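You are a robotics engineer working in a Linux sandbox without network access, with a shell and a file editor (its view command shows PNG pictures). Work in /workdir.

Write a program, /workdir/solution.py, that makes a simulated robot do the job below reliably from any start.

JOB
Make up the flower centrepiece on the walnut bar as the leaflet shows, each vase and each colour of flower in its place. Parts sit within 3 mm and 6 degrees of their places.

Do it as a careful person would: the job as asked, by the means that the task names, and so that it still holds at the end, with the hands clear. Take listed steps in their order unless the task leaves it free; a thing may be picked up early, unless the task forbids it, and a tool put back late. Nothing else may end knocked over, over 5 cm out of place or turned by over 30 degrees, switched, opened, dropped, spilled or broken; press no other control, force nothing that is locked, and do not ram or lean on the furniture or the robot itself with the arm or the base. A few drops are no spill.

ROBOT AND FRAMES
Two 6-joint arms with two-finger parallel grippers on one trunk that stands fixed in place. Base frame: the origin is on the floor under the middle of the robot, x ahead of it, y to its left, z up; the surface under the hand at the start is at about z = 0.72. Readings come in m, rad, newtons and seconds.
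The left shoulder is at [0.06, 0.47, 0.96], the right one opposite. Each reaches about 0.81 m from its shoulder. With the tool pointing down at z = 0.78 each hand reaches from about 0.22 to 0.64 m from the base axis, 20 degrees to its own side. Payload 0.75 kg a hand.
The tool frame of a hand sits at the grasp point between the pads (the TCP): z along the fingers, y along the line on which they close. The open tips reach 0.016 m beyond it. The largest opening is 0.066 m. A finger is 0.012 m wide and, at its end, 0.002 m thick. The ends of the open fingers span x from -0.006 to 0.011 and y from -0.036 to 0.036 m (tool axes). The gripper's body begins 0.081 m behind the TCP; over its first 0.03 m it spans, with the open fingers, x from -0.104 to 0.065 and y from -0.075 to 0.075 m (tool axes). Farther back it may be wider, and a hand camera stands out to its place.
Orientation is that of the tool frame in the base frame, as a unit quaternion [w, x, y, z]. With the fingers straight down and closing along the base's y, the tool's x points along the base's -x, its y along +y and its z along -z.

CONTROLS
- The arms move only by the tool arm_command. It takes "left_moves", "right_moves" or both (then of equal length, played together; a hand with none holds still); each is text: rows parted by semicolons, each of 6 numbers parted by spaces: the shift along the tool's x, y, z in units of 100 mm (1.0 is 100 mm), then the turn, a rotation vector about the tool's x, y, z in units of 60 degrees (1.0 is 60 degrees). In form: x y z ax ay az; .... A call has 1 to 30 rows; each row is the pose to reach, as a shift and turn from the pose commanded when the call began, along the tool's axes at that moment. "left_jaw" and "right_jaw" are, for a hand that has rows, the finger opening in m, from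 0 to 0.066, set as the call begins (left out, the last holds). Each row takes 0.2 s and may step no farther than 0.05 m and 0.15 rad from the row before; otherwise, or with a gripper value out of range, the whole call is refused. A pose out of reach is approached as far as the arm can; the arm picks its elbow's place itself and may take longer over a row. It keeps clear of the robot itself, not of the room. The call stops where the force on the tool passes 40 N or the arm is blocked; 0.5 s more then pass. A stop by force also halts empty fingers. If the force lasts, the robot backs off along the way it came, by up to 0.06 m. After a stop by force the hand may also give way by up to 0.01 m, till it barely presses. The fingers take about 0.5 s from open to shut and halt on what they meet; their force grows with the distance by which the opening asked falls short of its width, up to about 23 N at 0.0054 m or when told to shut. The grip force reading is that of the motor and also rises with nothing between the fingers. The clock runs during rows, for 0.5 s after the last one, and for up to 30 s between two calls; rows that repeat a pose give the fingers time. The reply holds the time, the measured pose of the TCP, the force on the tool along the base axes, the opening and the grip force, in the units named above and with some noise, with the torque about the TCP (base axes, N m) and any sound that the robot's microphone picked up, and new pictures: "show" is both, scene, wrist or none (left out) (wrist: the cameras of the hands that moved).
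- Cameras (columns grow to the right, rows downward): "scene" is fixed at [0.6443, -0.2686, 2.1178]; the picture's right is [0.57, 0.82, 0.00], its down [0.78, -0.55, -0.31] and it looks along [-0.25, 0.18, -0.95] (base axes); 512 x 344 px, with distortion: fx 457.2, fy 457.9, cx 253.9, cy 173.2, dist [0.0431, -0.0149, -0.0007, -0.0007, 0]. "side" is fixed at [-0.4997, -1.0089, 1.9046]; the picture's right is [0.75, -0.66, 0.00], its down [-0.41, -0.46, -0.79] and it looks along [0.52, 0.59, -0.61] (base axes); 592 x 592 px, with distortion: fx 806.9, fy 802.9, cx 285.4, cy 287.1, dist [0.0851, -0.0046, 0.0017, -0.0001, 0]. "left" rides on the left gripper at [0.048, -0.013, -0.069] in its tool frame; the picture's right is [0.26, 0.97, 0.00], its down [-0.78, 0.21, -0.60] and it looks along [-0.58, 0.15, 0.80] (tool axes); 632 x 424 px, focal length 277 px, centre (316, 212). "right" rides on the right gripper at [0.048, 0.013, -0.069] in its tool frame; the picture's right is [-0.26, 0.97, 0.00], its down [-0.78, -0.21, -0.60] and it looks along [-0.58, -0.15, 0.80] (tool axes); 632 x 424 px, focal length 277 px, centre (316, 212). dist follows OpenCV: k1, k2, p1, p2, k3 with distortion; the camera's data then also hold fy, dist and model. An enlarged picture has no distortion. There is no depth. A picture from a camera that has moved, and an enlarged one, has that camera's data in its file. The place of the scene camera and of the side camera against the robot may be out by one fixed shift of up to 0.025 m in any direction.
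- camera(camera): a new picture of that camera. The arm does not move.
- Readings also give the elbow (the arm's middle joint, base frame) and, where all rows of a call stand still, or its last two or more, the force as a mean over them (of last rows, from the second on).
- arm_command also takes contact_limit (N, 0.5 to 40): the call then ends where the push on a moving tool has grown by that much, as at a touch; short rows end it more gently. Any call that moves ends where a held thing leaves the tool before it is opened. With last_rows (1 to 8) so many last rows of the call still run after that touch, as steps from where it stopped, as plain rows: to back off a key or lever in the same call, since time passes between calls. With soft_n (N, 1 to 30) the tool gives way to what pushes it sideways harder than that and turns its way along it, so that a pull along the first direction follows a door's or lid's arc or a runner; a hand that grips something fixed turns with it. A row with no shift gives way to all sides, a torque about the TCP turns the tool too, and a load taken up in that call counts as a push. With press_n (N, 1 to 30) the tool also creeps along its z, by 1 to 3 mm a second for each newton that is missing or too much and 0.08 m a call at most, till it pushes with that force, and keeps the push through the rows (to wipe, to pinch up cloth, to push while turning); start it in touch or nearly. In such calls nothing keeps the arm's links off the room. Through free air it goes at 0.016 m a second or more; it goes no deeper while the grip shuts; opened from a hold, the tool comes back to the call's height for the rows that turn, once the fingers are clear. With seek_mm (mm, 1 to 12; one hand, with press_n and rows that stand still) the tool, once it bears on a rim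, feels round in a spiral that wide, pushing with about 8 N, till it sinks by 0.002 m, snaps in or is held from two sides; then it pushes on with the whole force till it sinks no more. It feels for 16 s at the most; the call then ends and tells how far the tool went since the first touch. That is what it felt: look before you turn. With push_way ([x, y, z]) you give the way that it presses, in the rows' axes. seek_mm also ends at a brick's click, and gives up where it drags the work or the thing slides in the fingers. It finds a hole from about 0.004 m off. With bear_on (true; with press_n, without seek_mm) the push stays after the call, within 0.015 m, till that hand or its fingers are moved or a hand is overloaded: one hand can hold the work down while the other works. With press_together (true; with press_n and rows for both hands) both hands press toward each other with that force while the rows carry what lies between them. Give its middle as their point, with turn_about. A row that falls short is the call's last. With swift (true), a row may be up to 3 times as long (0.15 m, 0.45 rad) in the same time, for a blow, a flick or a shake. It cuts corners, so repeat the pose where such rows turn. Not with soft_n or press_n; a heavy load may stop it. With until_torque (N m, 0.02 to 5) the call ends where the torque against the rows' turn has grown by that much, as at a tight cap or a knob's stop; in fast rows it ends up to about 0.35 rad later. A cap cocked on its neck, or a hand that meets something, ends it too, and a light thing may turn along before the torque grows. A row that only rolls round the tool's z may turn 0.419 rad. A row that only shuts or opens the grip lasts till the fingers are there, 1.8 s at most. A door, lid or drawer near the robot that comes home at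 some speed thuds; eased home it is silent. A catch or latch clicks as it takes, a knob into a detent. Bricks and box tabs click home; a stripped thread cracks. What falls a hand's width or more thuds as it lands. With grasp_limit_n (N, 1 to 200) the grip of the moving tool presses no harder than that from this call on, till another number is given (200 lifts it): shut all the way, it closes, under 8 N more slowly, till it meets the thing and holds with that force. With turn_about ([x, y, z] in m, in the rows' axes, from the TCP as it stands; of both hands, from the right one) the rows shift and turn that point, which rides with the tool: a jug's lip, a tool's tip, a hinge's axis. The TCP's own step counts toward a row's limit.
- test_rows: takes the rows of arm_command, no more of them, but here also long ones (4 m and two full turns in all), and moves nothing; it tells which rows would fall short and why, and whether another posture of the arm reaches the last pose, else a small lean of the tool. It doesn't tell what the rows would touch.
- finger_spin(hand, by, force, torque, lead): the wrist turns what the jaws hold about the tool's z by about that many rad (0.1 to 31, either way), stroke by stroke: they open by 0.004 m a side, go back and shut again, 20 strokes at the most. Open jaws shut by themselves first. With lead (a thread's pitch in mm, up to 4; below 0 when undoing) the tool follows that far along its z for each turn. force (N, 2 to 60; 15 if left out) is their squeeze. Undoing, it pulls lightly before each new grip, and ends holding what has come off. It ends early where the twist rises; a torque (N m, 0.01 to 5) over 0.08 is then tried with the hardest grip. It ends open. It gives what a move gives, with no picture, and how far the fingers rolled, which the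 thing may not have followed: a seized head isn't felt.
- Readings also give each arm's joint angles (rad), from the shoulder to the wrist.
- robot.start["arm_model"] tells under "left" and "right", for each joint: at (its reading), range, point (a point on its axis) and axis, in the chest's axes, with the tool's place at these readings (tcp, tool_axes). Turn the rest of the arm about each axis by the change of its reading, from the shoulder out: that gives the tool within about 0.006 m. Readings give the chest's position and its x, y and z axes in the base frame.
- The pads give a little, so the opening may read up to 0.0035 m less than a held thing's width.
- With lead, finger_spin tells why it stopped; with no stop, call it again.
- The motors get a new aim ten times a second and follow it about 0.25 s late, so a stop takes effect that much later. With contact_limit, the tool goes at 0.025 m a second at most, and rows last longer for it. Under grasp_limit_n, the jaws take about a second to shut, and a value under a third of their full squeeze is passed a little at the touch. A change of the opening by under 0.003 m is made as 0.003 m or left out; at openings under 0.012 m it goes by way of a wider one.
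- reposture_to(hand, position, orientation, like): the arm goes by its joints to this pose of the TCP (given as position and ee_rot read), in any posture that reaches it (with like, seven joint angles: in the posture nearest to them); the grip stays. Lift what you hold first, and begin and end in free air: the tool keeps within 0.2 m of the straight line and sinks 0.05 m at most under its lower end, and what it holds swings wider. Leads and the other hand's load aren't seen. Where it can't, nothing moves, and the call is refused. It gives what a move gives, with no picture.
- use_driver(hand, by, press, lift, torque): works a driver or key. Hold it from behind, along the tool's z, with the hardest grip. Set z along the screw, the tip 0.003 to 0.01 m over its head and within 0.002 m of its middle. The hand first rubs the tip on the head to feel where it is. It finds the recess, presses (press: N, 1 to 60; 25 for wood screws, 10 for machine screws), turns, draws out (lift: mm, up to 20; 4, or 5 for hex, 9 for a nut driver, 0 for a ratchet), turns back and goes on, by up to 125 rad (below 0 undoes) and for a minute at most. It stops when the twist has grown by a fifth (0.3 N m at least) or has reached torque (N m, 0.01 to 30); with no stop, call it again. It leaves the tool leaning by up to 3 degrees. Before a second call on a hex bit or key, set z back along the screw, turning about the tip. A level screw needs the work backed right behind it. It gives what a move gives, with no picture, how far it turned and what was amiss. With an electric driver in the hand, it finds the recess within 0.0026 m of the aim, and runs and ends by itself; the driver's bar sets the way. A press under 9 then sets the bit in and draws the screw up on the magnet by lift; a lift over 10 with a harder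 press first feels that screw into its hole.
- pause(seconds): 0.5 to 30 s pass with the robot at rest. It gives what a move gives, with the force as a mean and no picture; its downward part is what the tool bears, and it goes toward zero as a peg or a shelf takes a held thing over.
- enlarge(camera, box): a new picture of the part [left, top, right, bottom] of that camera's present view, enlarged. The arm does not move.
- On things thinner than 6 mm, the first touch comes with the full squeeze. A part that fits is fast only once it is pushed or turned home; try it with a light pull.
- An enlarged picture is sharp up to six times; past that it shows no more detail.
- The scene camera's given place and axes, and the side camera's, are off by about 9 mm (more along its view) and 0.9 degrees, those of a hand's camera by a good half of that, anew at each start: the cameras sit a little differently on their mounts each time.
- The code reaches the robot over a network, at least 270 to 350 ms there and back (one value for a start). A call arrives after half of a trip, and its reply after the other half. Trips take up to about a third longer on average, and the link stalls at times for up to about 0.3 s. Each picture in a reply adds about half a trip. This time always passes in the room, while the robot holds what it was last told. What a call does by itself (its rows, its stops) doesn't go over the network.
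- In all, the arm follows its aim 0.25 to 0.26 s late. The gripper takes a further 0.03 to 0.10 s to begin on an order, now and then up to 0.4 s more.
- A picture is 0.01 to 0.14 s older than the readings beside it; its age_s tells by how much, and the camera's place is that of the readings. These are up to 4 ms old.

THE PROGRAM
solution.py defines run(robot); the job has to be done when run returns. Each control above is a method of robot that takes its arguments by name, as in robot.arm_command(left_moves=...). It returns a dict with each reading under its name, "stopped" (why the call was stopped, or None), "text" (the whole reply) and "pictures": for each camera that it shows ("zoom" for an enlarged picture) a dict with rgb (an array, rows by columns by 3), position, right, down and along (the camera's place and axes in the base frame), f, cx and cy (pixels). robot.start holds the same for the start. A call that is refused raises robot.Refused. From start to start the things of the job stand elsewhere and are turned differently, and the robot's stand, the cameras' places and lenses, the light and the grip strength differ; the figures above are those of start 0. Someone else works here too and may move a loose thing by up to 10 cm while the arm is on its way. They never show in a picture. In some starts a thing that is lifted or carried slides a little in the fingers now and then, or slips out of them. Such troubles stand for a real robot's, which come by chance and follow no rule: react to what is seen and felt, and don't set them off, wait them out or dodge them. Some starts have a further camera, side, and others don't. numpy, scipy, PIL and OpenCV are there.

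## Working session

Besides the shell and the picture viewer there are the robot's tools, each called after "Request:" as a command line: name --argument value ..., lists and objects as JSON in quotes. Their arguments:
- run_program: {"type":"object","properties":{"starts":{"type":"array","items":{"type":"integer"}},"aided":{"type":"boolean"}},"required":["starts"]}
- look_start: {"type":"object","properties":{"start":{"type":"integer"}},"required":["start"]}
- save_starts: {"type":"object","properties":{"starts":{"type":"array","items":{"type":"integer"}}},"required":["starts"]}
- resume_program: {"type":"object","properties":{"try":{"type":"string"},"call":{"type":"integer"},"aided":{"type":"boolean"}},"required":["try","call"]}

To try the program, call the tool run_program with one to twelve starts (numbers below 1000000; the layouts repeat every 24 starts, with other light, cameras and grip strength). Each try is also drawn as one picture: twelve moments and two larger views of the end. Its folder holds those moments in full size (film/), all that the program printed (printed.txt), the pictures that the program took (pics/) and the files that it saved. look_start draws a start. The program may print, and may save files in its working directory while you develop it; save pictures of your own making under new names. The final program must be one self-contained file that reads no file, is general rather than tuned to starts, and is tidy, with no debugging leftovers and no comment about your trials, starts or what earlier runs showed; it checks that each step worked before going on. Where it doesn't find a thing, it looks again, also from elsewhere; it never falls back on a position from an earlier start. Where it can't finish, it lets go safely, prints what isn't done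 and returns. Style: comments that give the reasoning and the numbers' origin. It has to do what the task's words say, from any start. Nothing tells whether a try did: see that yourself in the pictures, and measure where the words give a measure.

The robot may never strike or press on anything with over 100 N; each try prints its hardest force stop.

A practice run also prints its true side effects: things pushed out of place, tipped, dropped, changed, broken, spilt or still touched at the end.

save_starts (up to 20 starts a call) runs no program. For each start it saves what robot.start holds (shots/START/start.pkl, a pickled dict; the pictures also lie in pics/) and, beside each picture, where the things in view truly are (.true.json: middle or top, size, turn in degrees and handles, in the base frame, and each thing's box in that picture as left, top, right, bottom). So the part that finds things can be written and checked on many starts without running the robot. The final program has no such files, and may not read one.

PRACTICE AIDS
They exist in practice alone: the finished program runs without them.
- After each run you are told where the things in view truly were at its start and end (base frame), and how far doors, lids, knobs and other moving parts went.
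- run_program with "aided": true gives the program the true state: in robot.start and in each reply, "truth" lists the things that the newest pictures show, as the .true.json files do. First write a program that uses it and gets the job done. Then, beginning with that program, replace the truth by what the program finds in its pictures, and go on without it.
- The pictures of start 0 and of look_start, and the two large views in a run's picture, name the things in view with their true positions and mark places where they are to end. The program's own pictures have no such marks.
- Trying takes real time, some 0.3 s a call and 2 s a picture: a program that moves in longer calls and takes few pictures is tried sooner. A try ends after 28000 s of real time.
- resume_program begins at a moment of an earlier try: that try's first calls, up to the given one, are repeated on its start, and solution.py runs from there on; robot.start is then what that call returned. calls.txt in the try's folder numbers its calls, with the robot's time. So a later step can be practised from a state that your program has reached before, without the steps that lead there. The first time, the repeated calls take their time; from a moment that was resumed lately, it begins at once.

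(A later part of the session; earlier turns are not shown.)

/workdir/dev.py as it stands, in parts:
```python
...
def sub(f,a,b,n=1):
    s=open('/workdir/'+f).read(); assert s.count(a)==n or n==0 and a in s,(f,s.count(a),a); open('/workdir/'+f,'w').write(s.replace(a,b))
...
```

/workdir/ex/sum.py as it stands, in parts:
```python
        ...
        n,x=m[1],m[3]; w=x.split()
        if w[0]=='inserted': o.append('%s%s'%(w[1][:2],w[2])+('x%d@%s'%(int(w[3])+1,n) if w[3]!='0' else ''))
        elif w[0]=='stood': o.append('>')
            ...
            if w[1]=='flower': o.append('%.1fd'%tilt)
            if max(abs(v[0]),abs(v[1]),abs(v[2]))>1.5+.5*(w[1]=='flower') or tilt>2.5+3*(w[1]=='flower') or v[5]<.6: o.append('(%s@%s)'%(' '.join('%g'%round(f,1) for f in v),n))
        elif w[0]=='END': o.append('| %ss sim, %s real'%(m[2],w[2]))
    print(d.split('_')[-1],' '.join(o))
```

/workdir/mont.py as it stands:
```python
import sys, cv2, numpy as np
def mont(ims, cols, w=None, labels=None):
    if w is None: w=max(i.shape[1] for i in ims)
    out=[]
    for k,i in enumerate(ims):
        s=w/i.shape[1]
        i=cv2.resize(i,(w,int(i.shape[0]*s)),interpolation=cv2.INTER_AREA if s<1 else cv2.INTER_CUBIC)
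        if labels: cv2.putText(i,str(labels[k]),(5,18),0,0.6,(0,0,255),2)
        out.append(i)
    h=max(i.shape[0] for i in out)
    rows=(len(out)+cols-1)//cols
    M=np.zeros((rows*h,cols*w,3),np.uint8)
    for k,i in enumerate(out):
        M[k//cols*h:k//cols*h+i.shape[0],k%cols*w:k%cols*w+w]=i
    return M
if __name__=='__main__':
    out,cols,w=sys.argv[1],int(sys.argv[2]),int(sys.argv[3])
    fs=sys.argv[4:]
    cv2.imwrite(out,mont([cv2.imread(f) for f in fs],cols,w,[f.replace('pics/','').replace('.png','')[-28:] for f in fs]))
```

Request:
run_program --starts '[49,33,62,63,40,65,42,43,44,45,70,47]' --aided true

```text
start 49: the program ran to its end; ended at 3584 s after 1590 calls; force stops 0; side effects: none; picture: runs/027_start49/film.png
truly, at the start (base frame, m): walnut bar middle [0.604, -0.077, 0.735], turned -95.0 degrees; short bud vase middle [0.705, 0.286, 0.757], turned -113.0 degrees; chrysanthemum middle [0.527, -0.386, 0.795], turned -99.0 degrees; tall bud vase middle [0.625, 0.332, 0.772], turned -66.0 degrees; chrysanthemum middle [0.574, -0.452, 0.795], turned -99.0 degrees; short bud vase middle [0.507, 0.335, 0.757], turned -85.0 degrees; chrysanthemum middle [0.471, -0.377, 0.795], turned -99.0 degrees; tall bud vase middle [0.605, 0.205, 0.772], turned -82.0 degrees; chrysanthemum middle [0.462, -0.434, 0.795], turned -99.0 degrees; short bud vase middle [0.557, 0.262, 0.757], turned -70.0 degrees; chrysanthemum middle [0.63, -0.461, 0.795], turned -99.0 degrees; tall bud vase middle [0.756, 0.194, 0.772], turned -118.0 degrees; chrysanthemum middle [0.64, -0.404, 0.795], turned -99.0 degrees; short bud vase middle [0.651, 0.148, 0.757], turned -101.0 degrees; chrysanthemum middle [0.518, -0.443, 0.795], turned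 -99.0 degrees; candle cup middle [0.48, -0.007, 0.737], turned -72.0 degrees
truly, at the end (base frame, m): walnut bar middle [0.604, -0.077, 0.735], turned -95.0 degrees; short bud vase middle [0.627, -0.131, 0.769], turned 76.0 degrees; chrysanthemum middle [0.615, -0.238, 0.811], turned 163.0 degrees; tall bud vase middle [0.632, -0.078, 0.784], turned -144.0 degrees; chrysanthemum middle [0.628, -0.183, 0.841], turned -135.0 degrees; short bud vase middle [0.636, -0.027, 0.769], turned 165.0 degrees; chrysanthemum middle [0.623, -0.128, 0.811], turned -23.0 degrees; tall bud vase middle [0.641, 0.025, 0.784], turned -117.0 degrees; chrysanthemum middle [0.645, 0.027, 0.841], turned -147.0 degrees; short bud vase middle [0.645, 0.077, 0.769], turned -104.0 degrees; chrysanthemum middle [0.632, -0.026, 0.811], turned 83.0 degrees; tall bud vase middle [0.623, -0.183, 0.784], turned 71.0 degrees; chrysanthemum middle [0.636, -0.076, 0.841], turned -29.0 degrees; short bud vase middle [0.618, -0.235, 0.769], turned -64.0 degrees; chrysanthemum middle [0.649, 0.08, 0.811], turned -10.0 degrees; candle cup middle [0.588, 0.029, 0.749], turned -40.0 degrees
The centrepiece is made up.

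start 33: the program ran to its end; ended at 2851 s after 1238 calls; force stops 0; side effects: none; picture: runs/027_start33/film.png
truly, at the start (base frame, m): walnut bar middle [0.55, 0.026, 0.735], turned -88.0 degrees; short bud vase middle [0.505, 0.413, 0.757], turned -77.0 degrees; chrysanthemum middle [0.536, -0.291, 0.795], turned -86.0 degrees; tall bud vase middle [0.556, 0.435, 0.772], turned -118.0 degrees; chrysanthemum middle [0.597, -0.345, 0.795], turned -86.0 degrees; short bud vase middle [0.413, 0.326, 0.757], turned -92.0 degrees; chrysanthemum middle [0.479, -0.295, 0.795], turned -86.0 degrees; tall bud vase middle [0.443, 0.24, 0.772], turned -67.0 degrees; chrysanthemum middle [0.483, -0.353, 0.795], turned -86.0 degrees; short bud vase middle [0.563, 0.316, 0.757], turned -97.0 degrees; chrysanthemum middle [0.654, -0.342, 0.795], turned -86.0 degrees; tall bud vase middle [0.612, 0.252, 0.772], turned -106.0 degrees; chrysanthemum middle [0.65, -0.284, 0.795], turned -86.0 degrees; short bud vase middle [0.548, 0.258, 0.757], turned -61.0 degrees; chrysanthemum middle [0.54, -0.349, 0.795], turned -86.0 degrees; candle cup middle [0.415, 0.075, 0.737], turned -92.0 degrees
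truly, at the end (base frame, m): walnut bar middle [0.55, 0.026, 0.735], turned -88.0 degrees; short bud vase middle [0.58, -0.024, 0.769], turned -177.0 degrees; chrysanthemum middle [0.579, -0.13, 0.811], turned -55.0 degrees; tall bud vase middle [0.578, 0.028, 0.784], turned -66.0 degrees; chrysanthemum middle [0.579, 0.131, 0.841], turned 20.0 degrees; short bud vase middle [0.572, 0.184, 0.769], turned -77.0 degrees; chrysanthemum middle [0.572, 0.079, 0.811], turned 178.0 degrees; tall bud vase middle [0.574, 0.132, 0.784], turned -29.0 degrees; chrysanthemum middle [0.582, 0.026, 0.841], turned -86.0 degrees; short bud vase middle [0.584, -0.129, 0.769], turned -169.0 degrees; chrysanthemum middle [0.575, -0.024, 0.811], turned -55.0 degrees; tall bud vase middle [0.582, -0.077, 0.784], turned -110.0 degrees; chrysanthemum middle [0.586, -0.075, 0.841], turned -22.0 degrees; short bud vase middle [0.576, 0.079, 0.769], turned -84.0 degrees; chrysanthemum middle [0.567, 0.185, 0.811], turned 49.0 degrees; candle cup middle [0.521, 0.128, 0.749], turned -94.0 degrees
The centrepiece is made up.

start 62: the program ran to its end; ended at 3100 s after 1281 calls; force stops 0; side effects: none; picture: runs/027_start62/film.png
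truly, at the start (base frame, m): walnut bar middle [0.484, -0.026, 0.735], turned -101.0 degrees; short bud vase middle [0.43, 0.377, 0.757], turned -78.0 degrees; chrysanthemum middle [0.331, -0.302, 0.795], turned -93.0 degrees; tall bud vase middle [0.524, 0.364, 0.772], turned -127.0 degrees; chrysanthemum middle [0.385, -0.363, 0.795], turned -93.0 degrees; short bud vase middle [0.376, 0.284, 0.757], turned -112.0 degrees; chrysanthemum middle [0.274, -0.299, 0.795], turned -93.0 degrees; tall bud vase middle [0.434, 0.264, 0.772], turned -87.0 degrees; chrysanthemum middle [0.271, -0.357, 0.795], turned -93.0 degrees; short bud vase middle [0.571, 0.288, 0.757], turned -67.0 degrees; chrysanthemum middle [0.442, -0.366, 0.795], turned -93.0 degrees; tall bud vase middle [0.535, 0.24, 0.772], turned -82.0 degrees; chrysanthemum middle [0.445, -0.308, 0.795], turned -93.0 degrees; short bud vase middle [0.38, 0.237, 0.757], turned -89.0 degrees; chrysanthemum middle [0.328, -0.36, 0.795], turned -93.0 degrees; candle cup middle [0.313, 0.057, 0.737], turned -84.0 degrees
truly, at the end (base frame, m): walnut bar middle [0.484, -0.026, 0.735], turned -101.0 degrees; short bud vase middle [0.501, -0.082, 0.769], turned 11.0 degrees; chrysanthemum middle [0.535, 0.124, 0.811], turned -175.0 degrees; tall bud vase middle [0.511, -0.03, 0.784], turned 158.0 degrees; chrysanthemum middle [0.535, 0.07, 0.841], turned -50.0 degrees; short bud vase middle [0.521, 0.021, 0.769], turned 174.0 degrees; chrysanthemum middle [0.497, -0.081, 0.811], turned 116.0 degrees; tall bud vase middle [0.53, 0.072, 0.784], turned -143.0 degrees; chrysanthemum middle [0.496, -0.135, 0.841], turned -141.0 degrees; short bud vase middle [0.483, -0.185, 0.769], turned 123.0 degrees; chrysanthemum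 middle [0.516, 0.02, 0.811], turned -93.0 degrees; tall bud vase middle [0.492, -0.133, 0.784], turned 161.0 degrees; chrysanthemum middle [0.515, -0.031, 0.841], turned -17.0 degrees; short bud vase middle [0.54, 0.123, 0.769], turned 125.0 degrees; chrysanthemum middle [0.479, -0.186, 0.811], turned 155.0 degrees; candle cup middle [0.44, -0.124, 0.749], turned -136.0 degrees
The centrepiece is made up.

start 63: the program ran to its end; ended at 3315 s after 1338 calls; force stops 0; side effects: none; picture: runs/027_start63/film.png
truly, at the start (base frame, m): walnut bar middle [0.506, 0.02, 0.735], turned -97.0 degrees; short bud vase middle [0.519, 0.371, 0.757], turned -61.0 degrees; chrysanthemum middle [0.473, -0.293, 0.795], turned -94.0 degrees; tall bud vase middle [0.614, 0.386, 0.772], turned -97.0 degrees; chrysanthemum middle [0.526, -0.355, 0.795], turned -94.0 degrees; short bud vase middle [0.463, 0.391, 0.757], turned -69.0 degrees; chrysanthemum middle [0.417, -0.289, 0.795], turned -94.0 degrees; tall bud vase middle [0.516, 0.323, 0.772], turned -102.0 degrees; chrysanthemum middle [0.412, -0.347, 0.795], turned -94.0 degrees; short bud vase middle [0.579, 0.263, 0.757], turned -60.0 degrees; chrysanthemum middle [0.583, -0.359, 0.795], turned -94.0 degrees; tall bud vase middle [0.467, 0.315, 0.772], turned -100.0 degrees; chrysanthemum middle [0.587, -0.301, 0.795], turned -94.0 degrees; short bud vase middle [0.472, 0.255, 0.757], turned -94.0 degrees; chrysanthemum middle [0.469, -0.351, 0.795], turned -94.0 degrees; candle cup middle [0.373, 0.098, 0.737], turned -100.0 degrees
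truly, at the end (base frame, m): walnut bar middle [0.506, 0.02, 0.735], turned -97.0 degrees; short bud vase middle [0.514, -0.138, 0.769], turned -30.0 degrees; chrysanthemum middle [0.549, 0.176, 0.811], turned 108.0 degrees; tall bud vase middle [0.52, -0.087, 0.784], turned -149.0 degrees; chrysanthemum middle [0.551, 0.12, 0.841], turned 10.0 degrees; short bud vase middle [0.552, 0.172, 0.769], turned -77.0 degrees; chrysanthemum middle [0.594, 0.288, 0.789], turned -1.0 degrees; tall bud vase middle [0.546, 0.121, 0.784], turned 2.0 degrees; chrysanthemum middle [0.538, 0.018, 0.841], turned -115.0 degrees; short bud vase middle [0.527, -0.034, 0.769], turned -9.0 degrees; chrysanthemum middle [0.535, 0.07, 0.811], turned 44.0 degrees; tall bud vase middle [0.533, 0.017, 0.784], turned -61.0 degrees; chrysanthemum middle [0.524, -0.086, 0.841], turned -30.0 degrees; short bud vase middle [0.539, 0.069, 0.769], turned -11.0 degrees; chrysanthemum middle [0.51, -0.14, 0.811], turned 163.0 degrees; candle cup middle [0.48, 0.023, 0.749], turned -125.0 degrees
Given up: no way to bring a flower to socket 4
Not done (part, socket): white flower 5

start 40: the program ran to its end; ended at 4610 s after 2049 calls; force stops 0; side effects: centre white2 is still touched; picture: runs/027_start40/film.png
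truly, at the start (base frame, m): walnut bar middle [0.481, -0.015, 0.735], turned -79.0 degrees; short bud vase middle [0.43, 0.34, 0.757], turned -77.0 degrees; chrysanthemum middle [0.377, -0.338, 0.795], turned -84.0 degrees; tall bud vase middle [0.603, 0.309, 0.772], turned -57.0 degrees; chrysanthemum middle [0.44, -0.39, 0.795], turned -84.0 degrees; short bud vase middle [0.361, 0.336, 0.757], turned -107.0 degrees; chrysanthemum middle [0.321, -0.344, 0.795], turned -84.0 degrees; tall bud vase middle [0.465, 0.266, 0.772], turned -76.0 degrees; chrysanthemum middle [0.327, -0.402, 0.795], turned -84.0 degrees; short bud vase middle [0.49, 0.328, 0.757], turned -70.0 degrees; chrysanthemum middle [0.497, -0.384, 0.795], turned -84.0 degrees; tall bud vase middle [0.418, 0.267, 0.772], turned -92.0 degrees; chrysanthemum middle [0.491, -0.326, 0.795], turned -84.0 degrees; short bud vase middle [0.393, 0.211, 0.757], turned -99.0 degrees; chrysanthemum middle [0.383, -0.396, 0.795], turned -84.0 degrees; candle cup middle [0.301, 0.051, 0.737], turned -75.0 degrees
truly, at the end (base frame, m): walnut bar middle [0.479, -0.021, 0.735], turned -79.0 degrees; short bud vase middle [0.515, -0.067, 0.769], turned 112.0 degrees; chrysanthemum middle [0.472, 0.139, 0.811], turned -174.0 degrees; tall bud vase middle [0.525, -0.119, 0.784], turned -166.0 degrees; chrysanthemum middle [0.53, -0.119, 0.841], turned -72.0 degrees; short bud vase middle [0.477, 0.138, 0.769], turned 132.0 degrees; chrysanthemum middle [0.511, -0.065, 0.811], turned 8.0 degrees; tall bud vase middle [0.487, 0.087, 0.784], turned 55.0 degrees; chrysanthemum middle [0.49, 0.091, 0.841], turned -107.0 degrees; short bud vase middle [0.535, -0.169, 0.769], turned -132.0 degrees; chrysanthemum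 middle [0.216, -0.487, 1.087], turned -64.0 degrees; tall bud vase middle [0.506, -0.015, 0.784], turned -176.0 degrees; chrysanthemum middle [0.51, -0.019, 0.841], turned 1.0 degrees; short bud vase middle [0.497, 0.036, 0.769], turned -153.0 degrees; chrysanthemum middle [0.532, -0.173, 0.811], turned -150.0 degrees; candle cup middle [0.465, -0.159, 0.767], turned -154.0 degrees
The tealight at socket 10 cannot be made out, nor is it anywhere else.
The cup at socket 10 cannot be made out, nor is it anywhere else.
The tealight at socket 10 cannot be made out, nor is it anywhere else.
The cup at socket 10 cannot be made out, nor is it anywhere else.
The tealight at socket 10 cannot be made out, nor is it anywhere else.
Given up: no way to bring a flower to socket 2
Not done (part, socket): white flower 3

start 65: the program ran to its end; ended at 2677 s after 898 calls; force stops 0; side effects: none; picture: runs/027_start65/film.png
truly, at the start (base frame, m): walnut bar middle [0.509, -0.049, 0.735], turned -86.0 degrees; short bud vase middle [0.372, 0.226, 0.757], turned -91.0 degrees; chrysanthemum middle [0.451, -0.335, 0.795], turned -123.0 degrees; tall bud vase middle [0.533, 0.389, 0.772], turned -87.0 degrees; chrysanthemum middle [0.467, -0.415, 0.795], turned -123.0 degrees; short bud vase middle [0.402, 0.373, 0.757], turned -112.0 degrees; chrysanthemum middle [0.404, -0.304, 0.795], turned -123.0 degrees; tall bud vase middle [0.438, 0.25, 0.772], turned -91.0 degrees; chrysanthemum middle [0.372, -0.352, 0.795], turned -123.0 degrees; short bud vase middle [0.455, 0.3, 0.757], turned -96.0 degrees; chrysanthemum middle [0.515, -0.446, 0.795], turned -123.0 degrees; tall bud vase middle [0.555, 0.233, 0.772], turned -87.0 degrees; chrysanthemum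 middle [0.547, -0.398, 0.795], turned -123.0 degrees; short bud vase middle [0.491, 0.234, 0.757], turned -75.0 degrees; chrysanthemum middle [0.419, -0.384, 0.795], turned -123.0 degrees; candle cup middle [0.379, 0.0, 0.737], turned -65.0 degrees
truly, at the end (base frame, m): walnut bar middle [0.509, -0.049, 0.735], turned -86.0 degrees; short bud vase middle [0.524, 0.109, 0.769], turned -67.0 degrees; chrysanthemum middle [0.451, -0.335, 0.795], turned -123.0 degrees; tall bud vase middle [0.528, 0.058, 0.784], turned -44.0 degrees; chrysanthemum middle [0.467, -0.415, 0.795], turned -123.0 degrees; short bud vase middle [0.549, -0.203, 0.769], turned -133.0 degrees; chrysanthemum middle [0.404, -0.304, 0.795], turned -123.0 degrees; tall bud vase middle [0.536, -0.046, 0.784], turned -12.0 degrees; chrysanthemum middle [0.372, -0.352, 0.795], turned -123.0 degrees; short bud vase middle [0.54, -0.099, 0.769], turned -168.0 degrees; chrysanthemum middle [0.515, -0.446, 0.795], turned -123.0 degrees; tall bud vase middle [0.545, -0.151, 0.784], turned 163.0 degrees; chrysanthemum middle [0.547, -0.398, 0.795], turned -123.0 degrees; short bud vase middle [0.532, 0.005, 0.769], turned -107.0 degrees; chrysanthemum middle [0.419, -0.384, 0.795], turned -123.0 degrees; candle cup middle [0.379, 0.0, 0.737], turned -65.0 degrees
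Given up: the bar is not to be seen
Not done (part, socket): candle cup 10, tealight 8, tealight 9, tealight 10, red flower 4, red flower 2, red flower 6, yellow flower 1, yellow flower 7, white flower 3, white flower 5

start 42: the program ran to its end; ended at 4184 s after 1946 calls; force stops 0; side effects: none; picture: runs/027_start42/film.png
truly, at the start (base frame, m): walnut bar middle [0.476, -0.046, 0.735], turned -76.0 degrees; short bud vase middle [0.508, 0.379, 0.757], turned -72.0 degrees; chrysanthemum middle [0.421, -0.323, 0.795], turned -84.0 degrees; tall bud vase middle [0.561, 0.347, 0.772], turned -107.0 degrees; chrysanthemum middle [0.483, -0.375, 0.795], turned -84.0 degrees; short bud vase middle [0.257, 0.334, 0.757], turned -77.0 degrees; chrysanthemum middle [0.364, -0.329, 0.795], turned -84.0 degrees; tall bud vase middle [0.58, 0.226, 0.772], turned -84.0 degrees; chrysanthemum middle [0.37, -0.386, 0.795], turned -84.0 degrees; short bud vase middle [0.475, 0.268, 0.757], turned -63.0 degrees; chrysanthemum middle [0.54, -0.369, 0.795], turned -84.0 degrees; tall bud vase middle [0.409, 0.26, 0.772], turned -63.0 degrees; chrysanthemum middle [0.534, -0.311, 0.795], turned -84.0 degrees; short bud vase middle [0.473, 0.216, 0.757], turned -120.0 degrees; chrysanthemum middle [0.427, -0.38, 0.795], turned -84.0 degrees; candle cup middle [0.268, 0.028, 0.737], turned -99.0 degrees
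truly, at the end (base frame, m): walnut bar middle [0.476, -0.046, 0.735], turned -76.0 degrees; short bud vase middle [0.464, 0.112, 0.769], turned -123.0 degrees; chrysanthemum middle [0.537, -0.194, 0.811], turned -165.0 degrees; tall bud vase middle [0.529, -0.141, 0.784], turned -178.0 degrees; chrysanthemum middle [0.533, -0.138, 0.841], turned 53.0 degrees; short bud vase middle [0.541, -0.191, 0.769], turned 38.0 degrees; chrysanthemum middle [0.511, -0.092, 0.811], turned 48.0 degrees; tall bud vase middle [0.502, -0.039, 0.784], turned -138.0 degrees; chrysanthemum middle [0.481, 0.062, 0.841], turned -15.0 degrees; short bud vase middle [0.516, -0.09, 0.769], turned -164.0 degrees; chrysanthemum middle [0.485, 0.008, 0.811], turned -143.0 degrees; tall bud vase middle [0.477, 0.062, 0.784], turned -15.0 degrees; chrysanthemum middle [0.506, -0.037, 0.841], turned -4.0 degrees; short bud vase middle [0.49, 0.01, 0.769], turned 21.0 degrees; chrysanthemum middle [0.459, 0.11, 0.811], turned -161.0 degrees; candle cup middle [0.451, -0.052, 0.749], turned 141.0 degrees
The centrepiece is made up.

start 43: the program ran to its end; ended at 3952 s after 1763 calls; force stops 0; side effects: centre white1 is still touched; picture: runs/027_start43/film.png
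truly, at the start (base frame, m): walnut bar middle [0.457, -0.043, 0.735], turned -97.0 degrees; short bud vase middle [0.465, 0.331, 0.757], turned -88.0 degrees; chrysanthemum middle [0.346, -0.333, 0.795], turned -70.0 degrees; tall bud vase middle [0.496, 0.385, 0.772], turned -98.0 degrees; chrysanthemum middle [0.419, -0.368, 0.795], turned -70.0 degrees; short bud vase middle [0.515, 0.342, 0.757], turned -86.0 degrees; chrysanthemum middle [0.292, -0.353, 0.795], turned -70.0 degrees; tall bud vase middle [0.571, 0.208, 0.772], turned -101.0 degrees; chrysanthemum middle [0.313, -0.408, 0.795], turned -70.0 degrees; short bud vase middle [0.605, 0.293, 0.757], turned -59.0 degrees; chrysanthemum middle [0.473, -0.348, 0.795], turned -70.0 degrees; tall bud vase middle [0.378, 0.23, 0.772], turned -126.0 degrees; chrysanthemum middle [0.453, -0.294, 0.795], turned -70.0 degrees; short bud vase middle [0.46, 0.224, 0.757], turned -78.0 degrees; chrysanthemum middle [0.366, -0.388, 0.795], turned -70.0 degrees; candle cup middle [0.315, 0.047, 0.737], turned -77.0 degrees
truly, at the end (base frame, m): walnut bar middle [0.458, -0.041, 0.735], turned -97.0 degrees; short bud vase middle [0.492, 0.007, 0.769], turned -154.0 degrees; chrysanthemum middle [0.503, 0.106, 0.811], turned -143.0 degrees; tall bud vase middle [0.485, -0.045, 0.784], turned -52.0 degrees; chrysanthemum middle [0.538, -0.13, 0.747], turned 33.0 degrees; short bud vase middle [0.48, -0.096, 0.769], turned 37.0 degrees; chrysanthemum middle [0.233, -0.497, 1.037], turned -122.0 degrees; tall bud vase middle [0.473, -0.148, 0.784], turned -152.0 degrees; chrysanthemum middle [0.49, -0.047, 0.841], turned -141.0 degrees; short bud vase middle [0.467, -0.199, 0.769], turned -70.0 degrees;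 chrysanthemum middle [0.487, 0.008, 0.811], turned -174.0 degrees; tall bud vase middle [0.499, 0.059, 0.784], turned -167.0 degrees; chrysanthemum middle [0.503, 0.058, 0.841], turned 9.0 degrees; short bud vase middle [0.505, 0.111, 0.769], turned -170.0 degrees; chrysanthemum middle [0.472, -0.196, 0.811], turned -3.0 degrees; candle cup middle [0.42, -0.14, 0.749], turned -107.0 degrees
The flower at socket 6 cannot be made out, nor is it anywhere else.
Given up: no way to bring a flower to socket 4
Not done (part, socket): white flower 5

start 44: the program did not end by itself; ended at 303 s after 126 calls; force stops 0; side effects: none; picture: runs/027_start44/film.png
truly, at the start (base frame, m): walnut bar middle [0.438, -0.023, 0.735], turned -93.0 degrees; short bud vase middle [0.371, 0.274, 0.757], turned -67.0 degrees; chrysanthemum middle [0.352, -0.319, 0.795], turned -94.0 degrees; tall bud vase middle [0.597, 0.356, 0.772], turned -63.0 degrees; chrysanthemum middle [0.405, -0.381, 0.795], turned -94.0 degrees; short bud vase middle [0.469, 0.408, 0.757], turned -73.0 degrees; chrysanthemum middle [0.295, -0.316, 0.795], turned -94.0 degrees; tall bud vase middle [0.568, 0.307, 0.772], turned -78.0 degrees; chrysanthemum middle [0.292, -0.374, 0.795], turned -94.0 degrees; short bud vase middle [0.512, 0.287, 0.757], turned -97.0 degrees; chrysanthemum middle [0.462, -0.385, 0.795], turned -94.0 degrees; tall bud vase middle [0.539, 0.205, 0.772], turned -110.0 degrees; chrysanthemum middle [0.466, -0.327, 0.795], turned -94.0 degrees; short bud vase middle [0.464, 0.216, 0.757], turned -115.0 degrees; chrysanthemum middle [0.349, -0.377, 0.795], turned -94.0 degrees; candle cup middle [0.316, -0.001, 0.737], turned -98.0 degrees
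truly, at the end (base frame, m): walnut bar middle [0.438, -0.023, 0.735], turned -93.0 degrees; short bud vase middle [0.371, 0.274, 0.757], turned -67.0 degrees; chrysanthemum middle [0.352, -0.319, 0.795], turned -94.0 degrees; tall bud vase middle [0.597, 0.356, 0.772], turned -63.0 degrees; chrysanthemum middle [0.405, -0.381, 0.795], turned -94.0 degrees; short bud vase middle [0.469, 0.408, 0.757], turned -73.0 degrees; chrysanthemum middle [0.295, -0.316, 0.795], turned -94.0 degrees; tall bud vase middle [0.47, 0.08, 0.784], turned -150.0 degrees; chrysanthemum middle [0.292, -0.374, 0.795], turned -94.0 degrees; short bud vase middle [0.512, 0.287, 0.757], turned -97.0 degrees; chrysanthemum middle [0.462, -0.385, 0.795], turned -94.0 degrees; tall bud vase middle [0.539, 0.205, 0.772], turned -110.0 degrees; chrysanthemum middle [0.466, -0.327, 0.795], turned -94.0 degrees; short bud vase middle [0.464, 0.216, 0.757], turned -115.0 degrees; chrysanthemum middle [0.349, -0.377, 0.795], turned -94.0 degrees; candle cup middle [0.316, -0.001, 0.737], turned -98.0 degrees

start 45: the program ran to its end; ended at 2936 s after 1253 calls; force stops 0; side effects: none; picture: runs/027_start45/film.png
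truly, at the start (base frame, m): walnut bar middle [0.476, -0.04, 0.735], turned -76.0 degrees; short bud vase middle [0.527, 0.357, 0.757], turned -124.0 degrees; chrysanthemum middle [0.366, -0.312, 0.795], turned -86.0 degrees; tall bud vase middle [0.62, 0.346, 0.772], turned -55.0 degrees; chrysanthemum middle [0.427, -0.366, 0.795], turned -86.0 degrees; short bud vase middle [0.36, 0.346, 0.757], turned -71.0 degrees; chrysanthemum middle [0.309, -0.316, 0.795], turned -86.0 degrees; tall bud vase middle [0.402, 0.242, 0.772], turned -122.0 degrees; chrysanthemum middle [0.313, -0.373, 0.795], turned -86.0 degrees; short bud vase middle [0.459, 0.325, 0.757], turned -55.0 degrees; chrysanthemum middle [0.484, -0.362, 0.795], turned -86.0 degrees; tall bud vase middle [0.511, 0.211, 0.772], turned -88.0 degrees; chrysanthemum middle [0.48, -0.304, 0.795], turned -86.0 degrees; short bud vase middle [0.565, 0.204, 0.757], turned -86.0 degrees; chrysanthemum middle [0.37, -0.37, 0.795], turned -86.0 degrees; candle cup middle [0.305, 0.005, 0.737], turned -104.0 degrees
truly, at the end (base frame, m): walnut bar middle [0.476, -0.04, 0.735], turned -76.0 degrees; short bud vase middle [0.465, 0.118, 0.769], turned 168.0 degrees; chrysanthemum middle [0.46, 0.119, 0.811], turned 155.0 degrees; tall bud vase middle [0.529, -0.133, 0.784], turned 78.0 degrees; chrysanthemum middle [0.533, -0.131, 0.841], turned -78.0 degrees; short bud vase middle [0.516, -0.083, 0.769], turned -166.0 degrees; chrysanthemum middle [0.485, 0.017, 0.811], turned 14.0 degrees; tall bud vase middle [0.503, -0.033, 0.784], turned 180.0 degrees; chrysanthemum middle [0.481, 0.071, 0.841], turned -109.0 degrees; short bud vase middle [0.49, 0.017, 0.769], turned 27.0 degrees; chrysanthemum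 middle [0.512, -0.086, 0.811], turned -175.0 degrees; tall bud vase middle [0.477, 0.068, 0.784], turned -166.0 degrees; chrysanthemum middle [0.507, -0.031, 0.841], turned -5.0 degrees; short bud vase middle [0.542, -0.185, 0.769], turned -103.0 degrees; chrysanthemum middle [0.538, -0.188, 0.811], turned -69.0 degrees; candle cup middle [0.426, 0.054, 0.749], turned -36.0 degrees
The centrepiece is made up.

start 70: the program ran to its end; ended at 3479 s after 1654 calls; force stops 0; side effects: none; picture: runs/027_start70/film.png
truly, at the start (base frame, m): walnut bar middle [0.635, -0.1, 0.735], turned -101.0 degrees; short bud vase middle [0.517, 0.203, 0.757], turned -127.0 degrees; chrysanthemum middle [0.555, -0.41, 0.795], turned -66.0 degrees; tall bud vase middle [0.74, 0.279, 0.772], turned -78.0 degrees; chrysanthemum middle [0.631, -0.44, 0.795], turned -66.0 degrees; short bud vase middle [0.517, 0.289, 0.757], turned -71.0 degrees; chrysanthemum middle [0.503, -0.434, 0.795], turned -66.0 degrees; tall bud vase middle [0.573, 0.214, 0.772], turned -72.0 degrees; chrysanthemum middle [0.526, -0.487, 0.795], turned -66.0 degrees; short bud vase middle [0.66, 0.271, 0.757], turned -70.0 degrees; chrysanthemum middle [0.683, -0.417, 0.795], turned -66.0 degrees; tall bud vase middle [0.644, 0.135, 0.772], turned -85.0 degrees; chrysanthemum middle [0.659, -0.364, 0.795], turned -66.0 degrees; short bud vase middle [0.699, 0.159, 0.757], turned -98.0 degrees; chrysanthemum middle [0.579, -0.463, 0.795], turned -66.0 degrees; candle cup middle [0.425, -0.033, 0.737], turned -60.0 degrees
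truly, at the end (base frame, m): walnut bar middle [0.594, -0.09, 0.735], turned -97.0 degrees; short bud vase middle [0.627, -0.042, 0.769], turned 146.0 degrees; chrysanthemum middle [0.635, 0.063, 0.811], turned 166.0 degrees; tall bud vase middle [0.608, -0.197, 0.784], turned -95.0 degrees; chrysanthemum middle [0.613, -0.195, 0.841], turned -86.0 degrees; short bud vase middle [0.64, 0.061, 0.769], turned -27.0 degrees; chrysanthemum middle [0.61, -0.144, 0.811], turned 1.0 degrees; tall bud vase middle [0.633, 0.011, 0.784], turned 4.0 degrees; chrysanthemum middle [0.625, -0.095, 0.841], turned 164.0 degrees; short bud vase middle [0.615, -0.145, 0.769], turned 140.0 degrees; chrysanthemum middle [0.622, -0.042, 0.811], turned -114.0 degrees; tall bud vase middle [0.621, -0.094, 0.784], turned 164.0 degrees; chrysanthemum middle [0.638, 0.009, 0.841], turned 29.0 degrees; short bud vase middle [0.602, -0.248, 0.769], turned -165.0 degrees; chrysanthemum middle [0.598, -0.247, 0.811], turned 126.0 degrees; candle cup middle [0.58, 0.016, 0.749], turned -10.0 degrees
The centrepiece is made up.

start 47: the program ran to its end; ended at 2558 s after 1127 calls; force stops 0; side effects: none; picture: runs/027_start47/film.png
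truly, at the start (base frame, m): walnut bar middle [0.506, -0.015, 0.735], turned -90.0 degrees; short bud vase middle [0.508, 0.376, 0.757], turned -79.0 degrees; chrysanthemum middle [0.453, -0.315, 0.795], turned -88.0 degrees; tall bud vase middle [0.608, 0.392, 0.772], turned -77.0 degrees; chrysanthemum middle [0.512, -0.372, 0.795], turned -88.0 degrees; short bud vase middle [0.37, 0.376, 0.757], turned -91.0 degrees; chrysanthemum middle [0.396, -0.317, 0.795], turned -88.0 degrees; tall bud vase middle [0.454, 0.271, 0.772], turned -79.0 degrees; chrysanthemum middle [0.398, -0.375, 0.795], turned -88.0 degrees; short bud vase middle [0.474, 0.324, 0.757], turned -54.0 degrees; chrysanthemum middle [0.569, -0.37, 0.795], turned -88.0 degrees; tall bud vase middle [0.553, 0.209, 0.772], turned -71.0 degrees; chrysanthemum middle [0.567, -0.312, 0.795], turned -88.0 degrees; short bud vase middle [0.49, 0.211, 0.757], turned -78.0 degrees; chrysanthemum middle [0.455, -0.373, 0.795], turned -88.0 degrees; candle cup middle [0.366, -0.003, 0.737], turned -92.0 degrees
truly, at the end (base frame, m): walnut bar middle [0.506, -0.015, 0.735], turned -90.0 degrees; short bud vase middle [0.534, 0.037, 0.769], turned 2.0 degrees; chrysanthemum middle [0.529, -0.172, 0.811], turned 180.0 degrees; tall bud vase middle [0.534, -0.014, 0.784], turned -34.0 degrees; chrysanthemum middle [0.539, 0.089, 0.841], turned 19.0 degrees; short bud vase middle [0.533, -0.172, 0.769], turned -104.0 degrees; chrysanthemum middle [0.529, -0.066, 0.811], turned -16.0 degrees; tall bud vase middle [0.533, -0.119, 0.784], turned -128.0 degrees; chrysanthemum middle [0.537, -0.119, 0.841], turned -142.0 degrees; short bud vase middle [0.533, -0.068, 0.769], turned -173.0 degrees; chrysanthemum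 middle [0.529, 0.036, 0.811], turned -150.0 degrees; tall bud vase middle [0.534, 0.09, 0.784], turned -112.0 degrees; chrysanthemum middle [0.538, -0.014, 0.841], turned -12.0 degrees; short bud vase middle [0.534, 0.142, 0.769], turned -153.0 degrees; chrysanthemum middle [0.529, 0.143, 0.811], turned 1.0 degrees; candle cup middle [0.481, 0.089, 0.749], turned -56.0 degrees
The centrepiece is made up.
```

```bash
cd /workdir; cp -r src src_027
python3 - <<'E'
import dev
dev.sub('ex/sum.py',"if w[0]=='inserted': o.append('%s%s'%(w[1][:2],w[2])+('x%d@%s'%(int(w[3])+1,n) if w[3]!='0' else ''))","if w[0]=='inserted': o.append('%s%s'%(w[1][:2],w[2])+('x%d@%s'%(int(w[3])+1,n) if w[3]!='0' else ''))")
dev.sub('ex/sum.py',"if max(abs(v[0]),abs(v[1]),abs(v[2]))>1.5+.5*(w[1]=='flower')","if max(abs(v[0]),abs(v[1]),abs(v[2]))>1.8+1.2*(w[1]=='flower')")
dev.sub('ex/sum.py',"    print(d.split('_')[-1],' '.join(o))","    print(d.split('_')[-1],' '.join(o).replace('the flower does not sit right','X').replace('{the ','{')[:int(sys.argv[2]) if len(sys.argv)>2 else 1500]); [print(x) for x in o if 'TRUTH' in x and len(' '.join(o))>1500]")
E
python3 ex/sum.py 027; tail -5 runs/027_start44/notes.txt; cat runs/027_start44/printed.txt; tail -3 runs/027_start44/calls.txt | cut -c1-200
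```

```text
start33 ta1 ta3 > R@215 ta5 sh0 R@300 {right hand finds no place to look from@302} R@316 > R@354 sh2 R@402 sh4 > sh6 cu7 cu8 cu9 te7 te8x2@677 > te9 fl3 8.5d (1.2 -4.3 0.4 -3.5 7.7 0.9@786) {X@786} fl3 3.0d H fl1 3.3d R@905 fl5 3.7d H fl0 3.5d fl6 3.2d H fl2 2.4d fl4 3.4d <inspect@1141> 3.5d 3.5d 2.3d 3.1d 3.4d 3.9d 3.2d 
   TRUTH 16 ch0:6/3 ch1:5/3 ch2:4/2 ch3:4/3 ch4:5/3 ch5:5/4 ch6:5/3 | 2850s sim, 2179 real
start40 ta1 ta3 > R@207 ta5 R@259 sh0 R@307 sh2 > {short cannot be made out in the fingers@379} R@393 sh4 > sh6 {cup is not where it was@497} cu7 cu8 cu9 te7 te8 te9 {bar is not where it was@736} {tealight is not where it was@744} <hunt tealight None@753> <gone tealight 9@778> <stray tealight [ 0.471 -0.168  0.775] [ 0.44 -0.46 -0.77] 0.4026@783> <stray tealight [ 0.509 -0.254  0.744] [-0.73  0.02 -0.68] 0.3471@790> <stray tealight [ 0.414 -0.127  0.76 ] [-0.68 -0.12 -0.73] 0.4016@795> fl3 3.2d fl1 2.7d R@910 fl5 2.9d H fl0 3.3d R@1014 fl6 3.4d fl2 4.0d fl4 2.7d <inspect@1128> <gone tealight 9@1178> 3.5d 2.6d 4.3d 3.6d 2.9d 2.8d 5.4d 5.5d <gone cup 9@1262> <hunt cup None@1274> <gone cup 9@1300> <stray cup [ 0.459 -0.165  0.777] [0.13 0.03 0.99] 0.3533@1304> <hunt tealight None@1304> <gone tealight 9@1328> <stray tealight [ 0.464 -0.171  0.758] [ 0.03 -0.71 -0.71] 0.3871@1332> fl6 8.7d (-4.1 0.6 0.3 8.6 -1.5 0.9@1373) {X@1373} fl6 4.9d {X@1476} fl6 3.1d <inspect@1519> <gone tealight 9@1569> 4.0d 2.8d 7.4d (3.2 1.9 -0.2 -5.3 -5.2 0.8@1597) 3.5d 3.1d 3.0d 2.9d <gone cup 9@1645> <hunt cup None@1656> <gone cup 9@1682> <stray cup [ 0.462 -0.165  0.777] [0.15 0.02 0.99] 0.4033@1686> <hunt tealight None@1686> <gone tealight 9@1710> <stray tealight [ 0.462 -0.172  0.76 ] [-0.02 -0.49 -0.87] 0.3542@1714> {right arm stopped: out of reach@1730} {right arm stopped: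 out of reach@1746} R@1771 fl2 8.6d (-0.7 5 -0.2 3.4 -7.9 0.8@1842) {X@1842} fl2 1.7d {X@1886} fl2 9.0d (-4 2.3 0.8 8.3 -3.6 0.8@1925)

   TRUTH 16 ca9:32/0 ch0:5/5 ch1:6/3 ch3:5/8 ch4:6/3 ch5:4/4 ch6:6/3 ch9:442/76
start42 ta1 R@145 ta3 > ta5 sh0 R@290 > R@329 sh2 > R@404 sh4 > sh6 cu7 cu8 cu9 te7 te8 > te9 fl3 2.7d fl1 8.8d (0.4 -4.5 0.4 -0.9 8.8 0.9@875) {X@875} fl1 4.1d fl5 1.9d fl0 3.2d fl6 1.8d fl2 5.7d (1.9 1.4 -0.1 -2 -5.3 0.9@1095) {X@1095} fl2 3.8d fl4 7.9d (0.2 3.5 0.6 0.3 -7.9 0.9@1209) {X@1209} fl4 8.6d (3.2 4.4 0.1 -2.8 -8.1 0.9@1252) {X@1252} fl4 8.2d (1.2 4.6 0.7 -0.6 -8.2 0.9@1303) {X@1303} fl4 8.3d (0.7 4.8 -0 -0.2 -8.3 0.9@1368) {X@1368} fl4 8.0d (1.3 4.4 -0.4 -1.5 -7.9 0.9@1416) {X@1416} fl4 4.2d <inspect@1464> 3.9d 5.6d (-0 -0.8 0.6 -0.4 5.6 1@1514) 5.5d (-0.2 -1 0.1 -0.2 5.5 1@1522) 4.3d 3.2d 3.8d 1.6d 1.9d 2.2d fl1 2.6d <inspect@1614> 3.9d 2.5d 4.5d 3.1d 5.1d 1.1d (-1.6 3.3 0.1 -0 1.1 0.7@1695) 1.7d (0.9 -3.2 -0.3 0.9 -1.5 0.8@1699) 2.4d R@1731 fl5 7.8d (1.2 2.8 0.2 -4.5 -6.4 0.9@1753) {X@1753} R@1779 fl5 8.7d (-3.6 -1.4 0.4 6.7 5.6 0.9@1805) {X@1805} fl5 3.6d <inspect@1849> 4.0d 2.8d 4.7d 2.8d 5.1d 3.3d 2.5d 
   TRUTH 16 ch0:7/4 ch1:3/3 ch2:6/5 ch3:4/3 ch4:5/5 ch5:5/3 ch6:5/3 | 4183s sim, 3064 real
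start43 ta1 R@151 ta3 > ta5 sh0 sh2 R@338 > R@373 sh4 > sh6 cu7 cu8 cu9 te7 te8x2@689 > te9 (-2.4 2 3.8 -8.2 2.7 0.7@775) {tealight does not sit right@775} {fingers did not close on the tealight@790} R@809 te9 fl3 2.7d R@910 fl1 8.3d (3.2 2.5 0.5 -7.7 -3.1 0.9@932) {X@932} R@954 fl1 2.8d {stem missed the vase@1011} R@1023 R@1029 R@1035 R@1041 fl5 <gone flower 5@1086> {X@1086} <hunt flower red@1098> <gone flower 5@1122> <stray flower [ 0.594 -0.225  0.728] [-0.06  0.99  0.11] 0.3886@1126> H R@1175 fl0 7.8d (-2.6 3.5 0.1 1.2 -7.7 1@1199) {X@1199} fl0 3.1d R@1263 fl6 1.4d R@1315 fl2 2.7d {right arm stopped: out of reach@1361} R@1379 fl4 8.2d (-2 -4.2 0.1 4.7 6.7 1@1495) {X@1495} {fingers did not close on the flower@1520} R@1547 {stem missed the vase@1568} fl4 {right arm cannot follow the line@1692} {right arm cannot follow the line@1710} {no clear way for the right arm@1720} {no clear way for the right arm@1727} {no clear way for the right arm@1734} {no way to bring a flower to socket 4@1741} {no way to bring a flower to socket 4@1748} {no way to bring a flower to socket 4@1755} {no way to bring a flower to socket 4@1762} 
   TRUTH 16 ch0:5/9 ch1:5/4 ch2:5/3 ch3:5/5 ch5:67/97 ch6:379/7 ch6:6/9 | 3903s sim, 3222 real
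start44 ta1
start45 ta1 ta3 > R@211 ta5 sh0 R@301 > sh2 > sh4 > sh6 cu7 cu8 cu9 te7 te8 > te9 fl3 3.0d fl1 2.2d fl5 7.6d (3.7 -1 -0.1 -6 4.6 0.9@893) {X@893} fl5 2.0d H fl0 2.8d fl6 5.2d {X@1030} fl6 3.5d fl2 3.8d fl4 3.2d <inspect@1163> 3.3d 2.2d 4.7d 2.9d 3.3d 2.0d 3.4d 
   TRUTH 16 ch0:5/3 ch1:4/2 ch2:6/4 ch3:4/3 ch4:4/3 ch5:6/2 ch6:4/4 | 2936s sim, 2257 real
start47 ta1 ta3 > ta5 sh0 R@280 sh2 > R@355 sh4 > sh6 cu7 cu8 cu9 te7 te8 > te9 fl3 2.5d H fl1 4.2d fl5 2.3d H fl0 4.1d fl6 2.4d fl2 2.8d fl4 2.8d <inspect@1047> 4.3d 4.1d 2.7d 2.6d 2.9d 2.5d 2.2d 
   TRUTH 16 ch0:5/4 ch1:5/4 ch2:5/3 ch3:4/3 ch4:5/3 ch5:3/3 ch6:5/2 | 2557s sim, 1966 real
start49 ta1 > R@174 ta3 {fingers did not close on the tall@227} > R@277 ta5 sh0 R@368 > R@404 R@412 > R@447 sh2 > R@533 sh4 > sh6 cu7x2@684 cu8 cu9 te7 > te8 > te9 fl3 2.6d fl1 1.6d R@1112 fl5 8.3d (3 -3.2 0.7 -3.4 7.6 0.9@1134) {X@1134} fl5 8.5d (-0.3 -5 0.6 0.5 8.5 0.9@1171) {X@1171} fl5 2.9d H R@1237 H R@1259 fl0 2.0d fl6 3.0d R@1368 H R@1395 fl2 2.4d fl4 3.6d <inspect@1500> 2.5d 3.0d 2.4d 2.9d 3.2d 3.4d 3.9d 
   TRUTH 16 ch0:5/2 ch1:5/3 ch2:5/3 ch3:5/3 ch4:5/3 ch5:5/3 ch6:5/4 | 3584s sim, 2664 real
start62 ta1 ta3 > ta5 sh0 R@278 > R@313 sh2 > R@387 sh4 > sh6 cu7 {cup is not where it was@532} cu8 cu9 te7 te8 te9 fl3 1.8d H fl1 6.2d (2.3 1.3 0.1 -6 -1.5 0.9@839) {X@839} R@860 fl1 2.7d fl5 2.5d H fl0 8.6d (2.8 3.1 0 -5.8 -6.3 0.9@986) {X@986} fl0 3.2d fl6 2.7d H fl2 3.4d fl4 1.9d <inspect@1193> 4.0d 2.4d 3.8d 1.5d 1.7d 2.3d 1.8d 2.8d 
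   TRUTH 16 ch0:7/4 ch1:4/3 ch2:5/4 ch3:4/2 ch4:5/2 ch5:5/2 ch6:3/3 | 3100s sim, 2399 real
start63 ta1 ta3 > ta5 sh0 {left arm stopped: stopped in row 6 (left hand): the held t@290} <lost short [0.512 0.369 0.836] 0.0000@290> <hunt short None@303> <stray short [0.468 0.382 0.732] [-0.97  0.23 -0.01] 0.9558@308> <mouth 0.9295@310> R@328 > sh2 R@404 sh4 R@451 > sh6 cu7x2@555 cu8 cu9 te7 te8 te9 R@781 fl3 2.9d H fl1 4.5d {X@873} fl1 3.7d fl5 1.6d H fl0 4.6d {X@1007} fl0 2.2d fl6 3.8d H {right hand finds no place to look from@1125} {left arm stopped: stopped in row 20 (left hand): the held @1133} <lost flower [0.497 0.279 0.944] 0.0000@1133> <hunt flower white@1145> <stray flower [0.588 0.357 0.724] [-0.08 -0.99  0.12] 0.2452@1149> <stray flower [0.58  0.343 0.735] [-0.16 -0.96  0.24] 0.3493@1155> <stray flower [ 0.232 -0.459  0.78 ] [-0.02 -0.67 -0.74] 0.4548@1163> <stray flower [ 0.351 -0.497  0.733] [-0.13 -0.99  0.1 ] 0.3182@1167> H R@1193 H fl2 2.0d <hunt flower white@1255> <stray flower [0.615 0.234 0.731] [-0.13  0.99  0.11] 0.5444@1259> {no flower is to be seen@1260} <hunt flower white@1266> <stray flower [0.589 0.291 0.789] [ 0.23  0.01 -0.97] 0.9364@1270> {no way to bring a flower to socket 4@1271} {no way to bring a flower to socket 4@1277} {no way to bring a flower to socket 4@1283} {no way to bring a flower to socket 4@1289} {no way to bring a flower to socket 4@1295} {no way to bring a flower to socket 4@1301} {no way to bring a flower to socket 4@1307} {no way to bring a flower to socket 4@1313} {no way to bring a flower to socket 4@1319} {no way to bring a flow

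   TRUTH 16 ch0:124/167 ch0:6/2 ch1:5/4 ch2:5/2 ch3:4/3 ch5:3/2 ch6:5/4
start65 <hunt short None@85> <stray short [ 0.547 -0.371  0.788] [ 0.71 -0.37 -0.6 ] 0.2000@89> <stray short [ 0.372 -0.324  0.803] [-0.06  0.09  0.99] 0.3319@94> ta1 <hunt short None@141> <stray short [ 0.545 -0.372  0.795] [-0.59  0.31  0.75] 0.4214@145> <stray short [ 0.372 -0.328  0.802] [0.   0.03 1.  ] 0.3755@150> {tall is not where it was@153} <hunt short None@163> <stray short [ 0.543 -0.369  0.791] [ 0.69 -0.39 -0.61] 0.2983@167> <stray short [ 0.385 -0.333  0.794] [ 0.18 -0.16  0.97] 0.3273@172> <stray short [ 0.419 -0.29   0.802] [-0.03  0.08 -1.  ] 0.4174@177> {tall is not where it was@181} <hunt tall None@191> <stray tall [0.558 0.237 0.772] [-0.  0.  1.] 0.8201@195> <hunt short None@195> <stray short [ 0.546 -0.359  0.802] [-0.73  0.2   0.65] 0.5503@200> <stray short [ 0.379 -0.334  0.799] [ 0.11 -0.11  0.99] 0.3056@205> <stray short [ 0.398 -0.275  0.802] [-0. -0.  1.] 0.3390@210> ta3 <hunt short None@270> <stray short [ 0.541 -0.368  0.792] [ 0.7  -0.37 -0.61] 0.2279@274> <stray short [ 0.372 -0.33   0.801] [ 0.02 -0.08  1.  ] 0.3606@279> <stray short [ 0.454 -0.3    0.858] [ 0.71 -0.66 -0.26] 0.5608@284> > <hunt short None@326> <stray short [ 0.549 -0.373  0.796] [-0.04 -0.06  1.  ] 0.5956@331> <stray short [ 0.372 -0.33   0.8  ] [ 0.05 -0.08  1.  ] 0.3258@337> <stray short [ 0.416 -0.288  0.793] [-0.19  0.24 -0.95] 0.3990@342> ta5 <hunt short None@392> <stray short [ 0.536 -0.364  0.798] [ 0.7  -0.38 -0.61] 0.2734@396> <stray short [ 0.377 -0.317  0.802] [0.02 0.08 

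   TRUTH 16 ca7:110/0 ch6:164/3 ch6:195/3 ch6:222/3 ch6:227/3 ch6:246/3 ch9:173/3 ch9:230/3
start70 <pull right 0.0420 0.0103 [ 0.7  0.3 -0.9]@84> <pulled [-41.2  10.6  73.5]@94> ta1 > ta3 > R@257 ta5 sh0 > R@403 sh2 > R@493 sh4 > sh6 cu7 R@680 cu8x3@721 cu9 te7 te8 > te9 fl3 8.1d (0.8 -4.1 0.9 -1.7 7.9 0.9@1000) {X@1000} fl3 4.8d {X@1053} fl3 2.2d R@1115 fl1 4.4d {X@1145} fl1 5.4d {X@1189} R@1212 fl1 2.5d fl5 3.1d H R@1318 R@1324 H R@1345 fl0 3.0d fl6 4.5d {X@1436} fl6 3.8d R@1501 fl2 3.0d fl4 3.3d <inspect@1571> 3.3d 2.2d 2.9d 2.5d 3.1d 2.9d 3.6d 
   TRUTH 16 ch0:6/4 ch1:4/2 ch2:6/3 ch3:4/2 ch4:6/3 ch5:4/3 ch6:5/4 | 3478s sim, 2721 real
[119 285s] measure tall [[121, 133], [90, 100]] [-0.3  0.5 -0.5 -0.4  1.8] 0.91 0.003
[119 285s] END tall 1 [-0.4 -0.3 -0.5] [-0.1 -0. ] 0.9056
[119 285s] way left 0.7800 0.0213
[120 292s] way right 0.7800 0.0277
[123 300s] find_bar 543 545 [ 0.1 -0.3  0.3]
124 300.4 s camera
125 301.0 s enlarge
126 302.4 s enlarge
```

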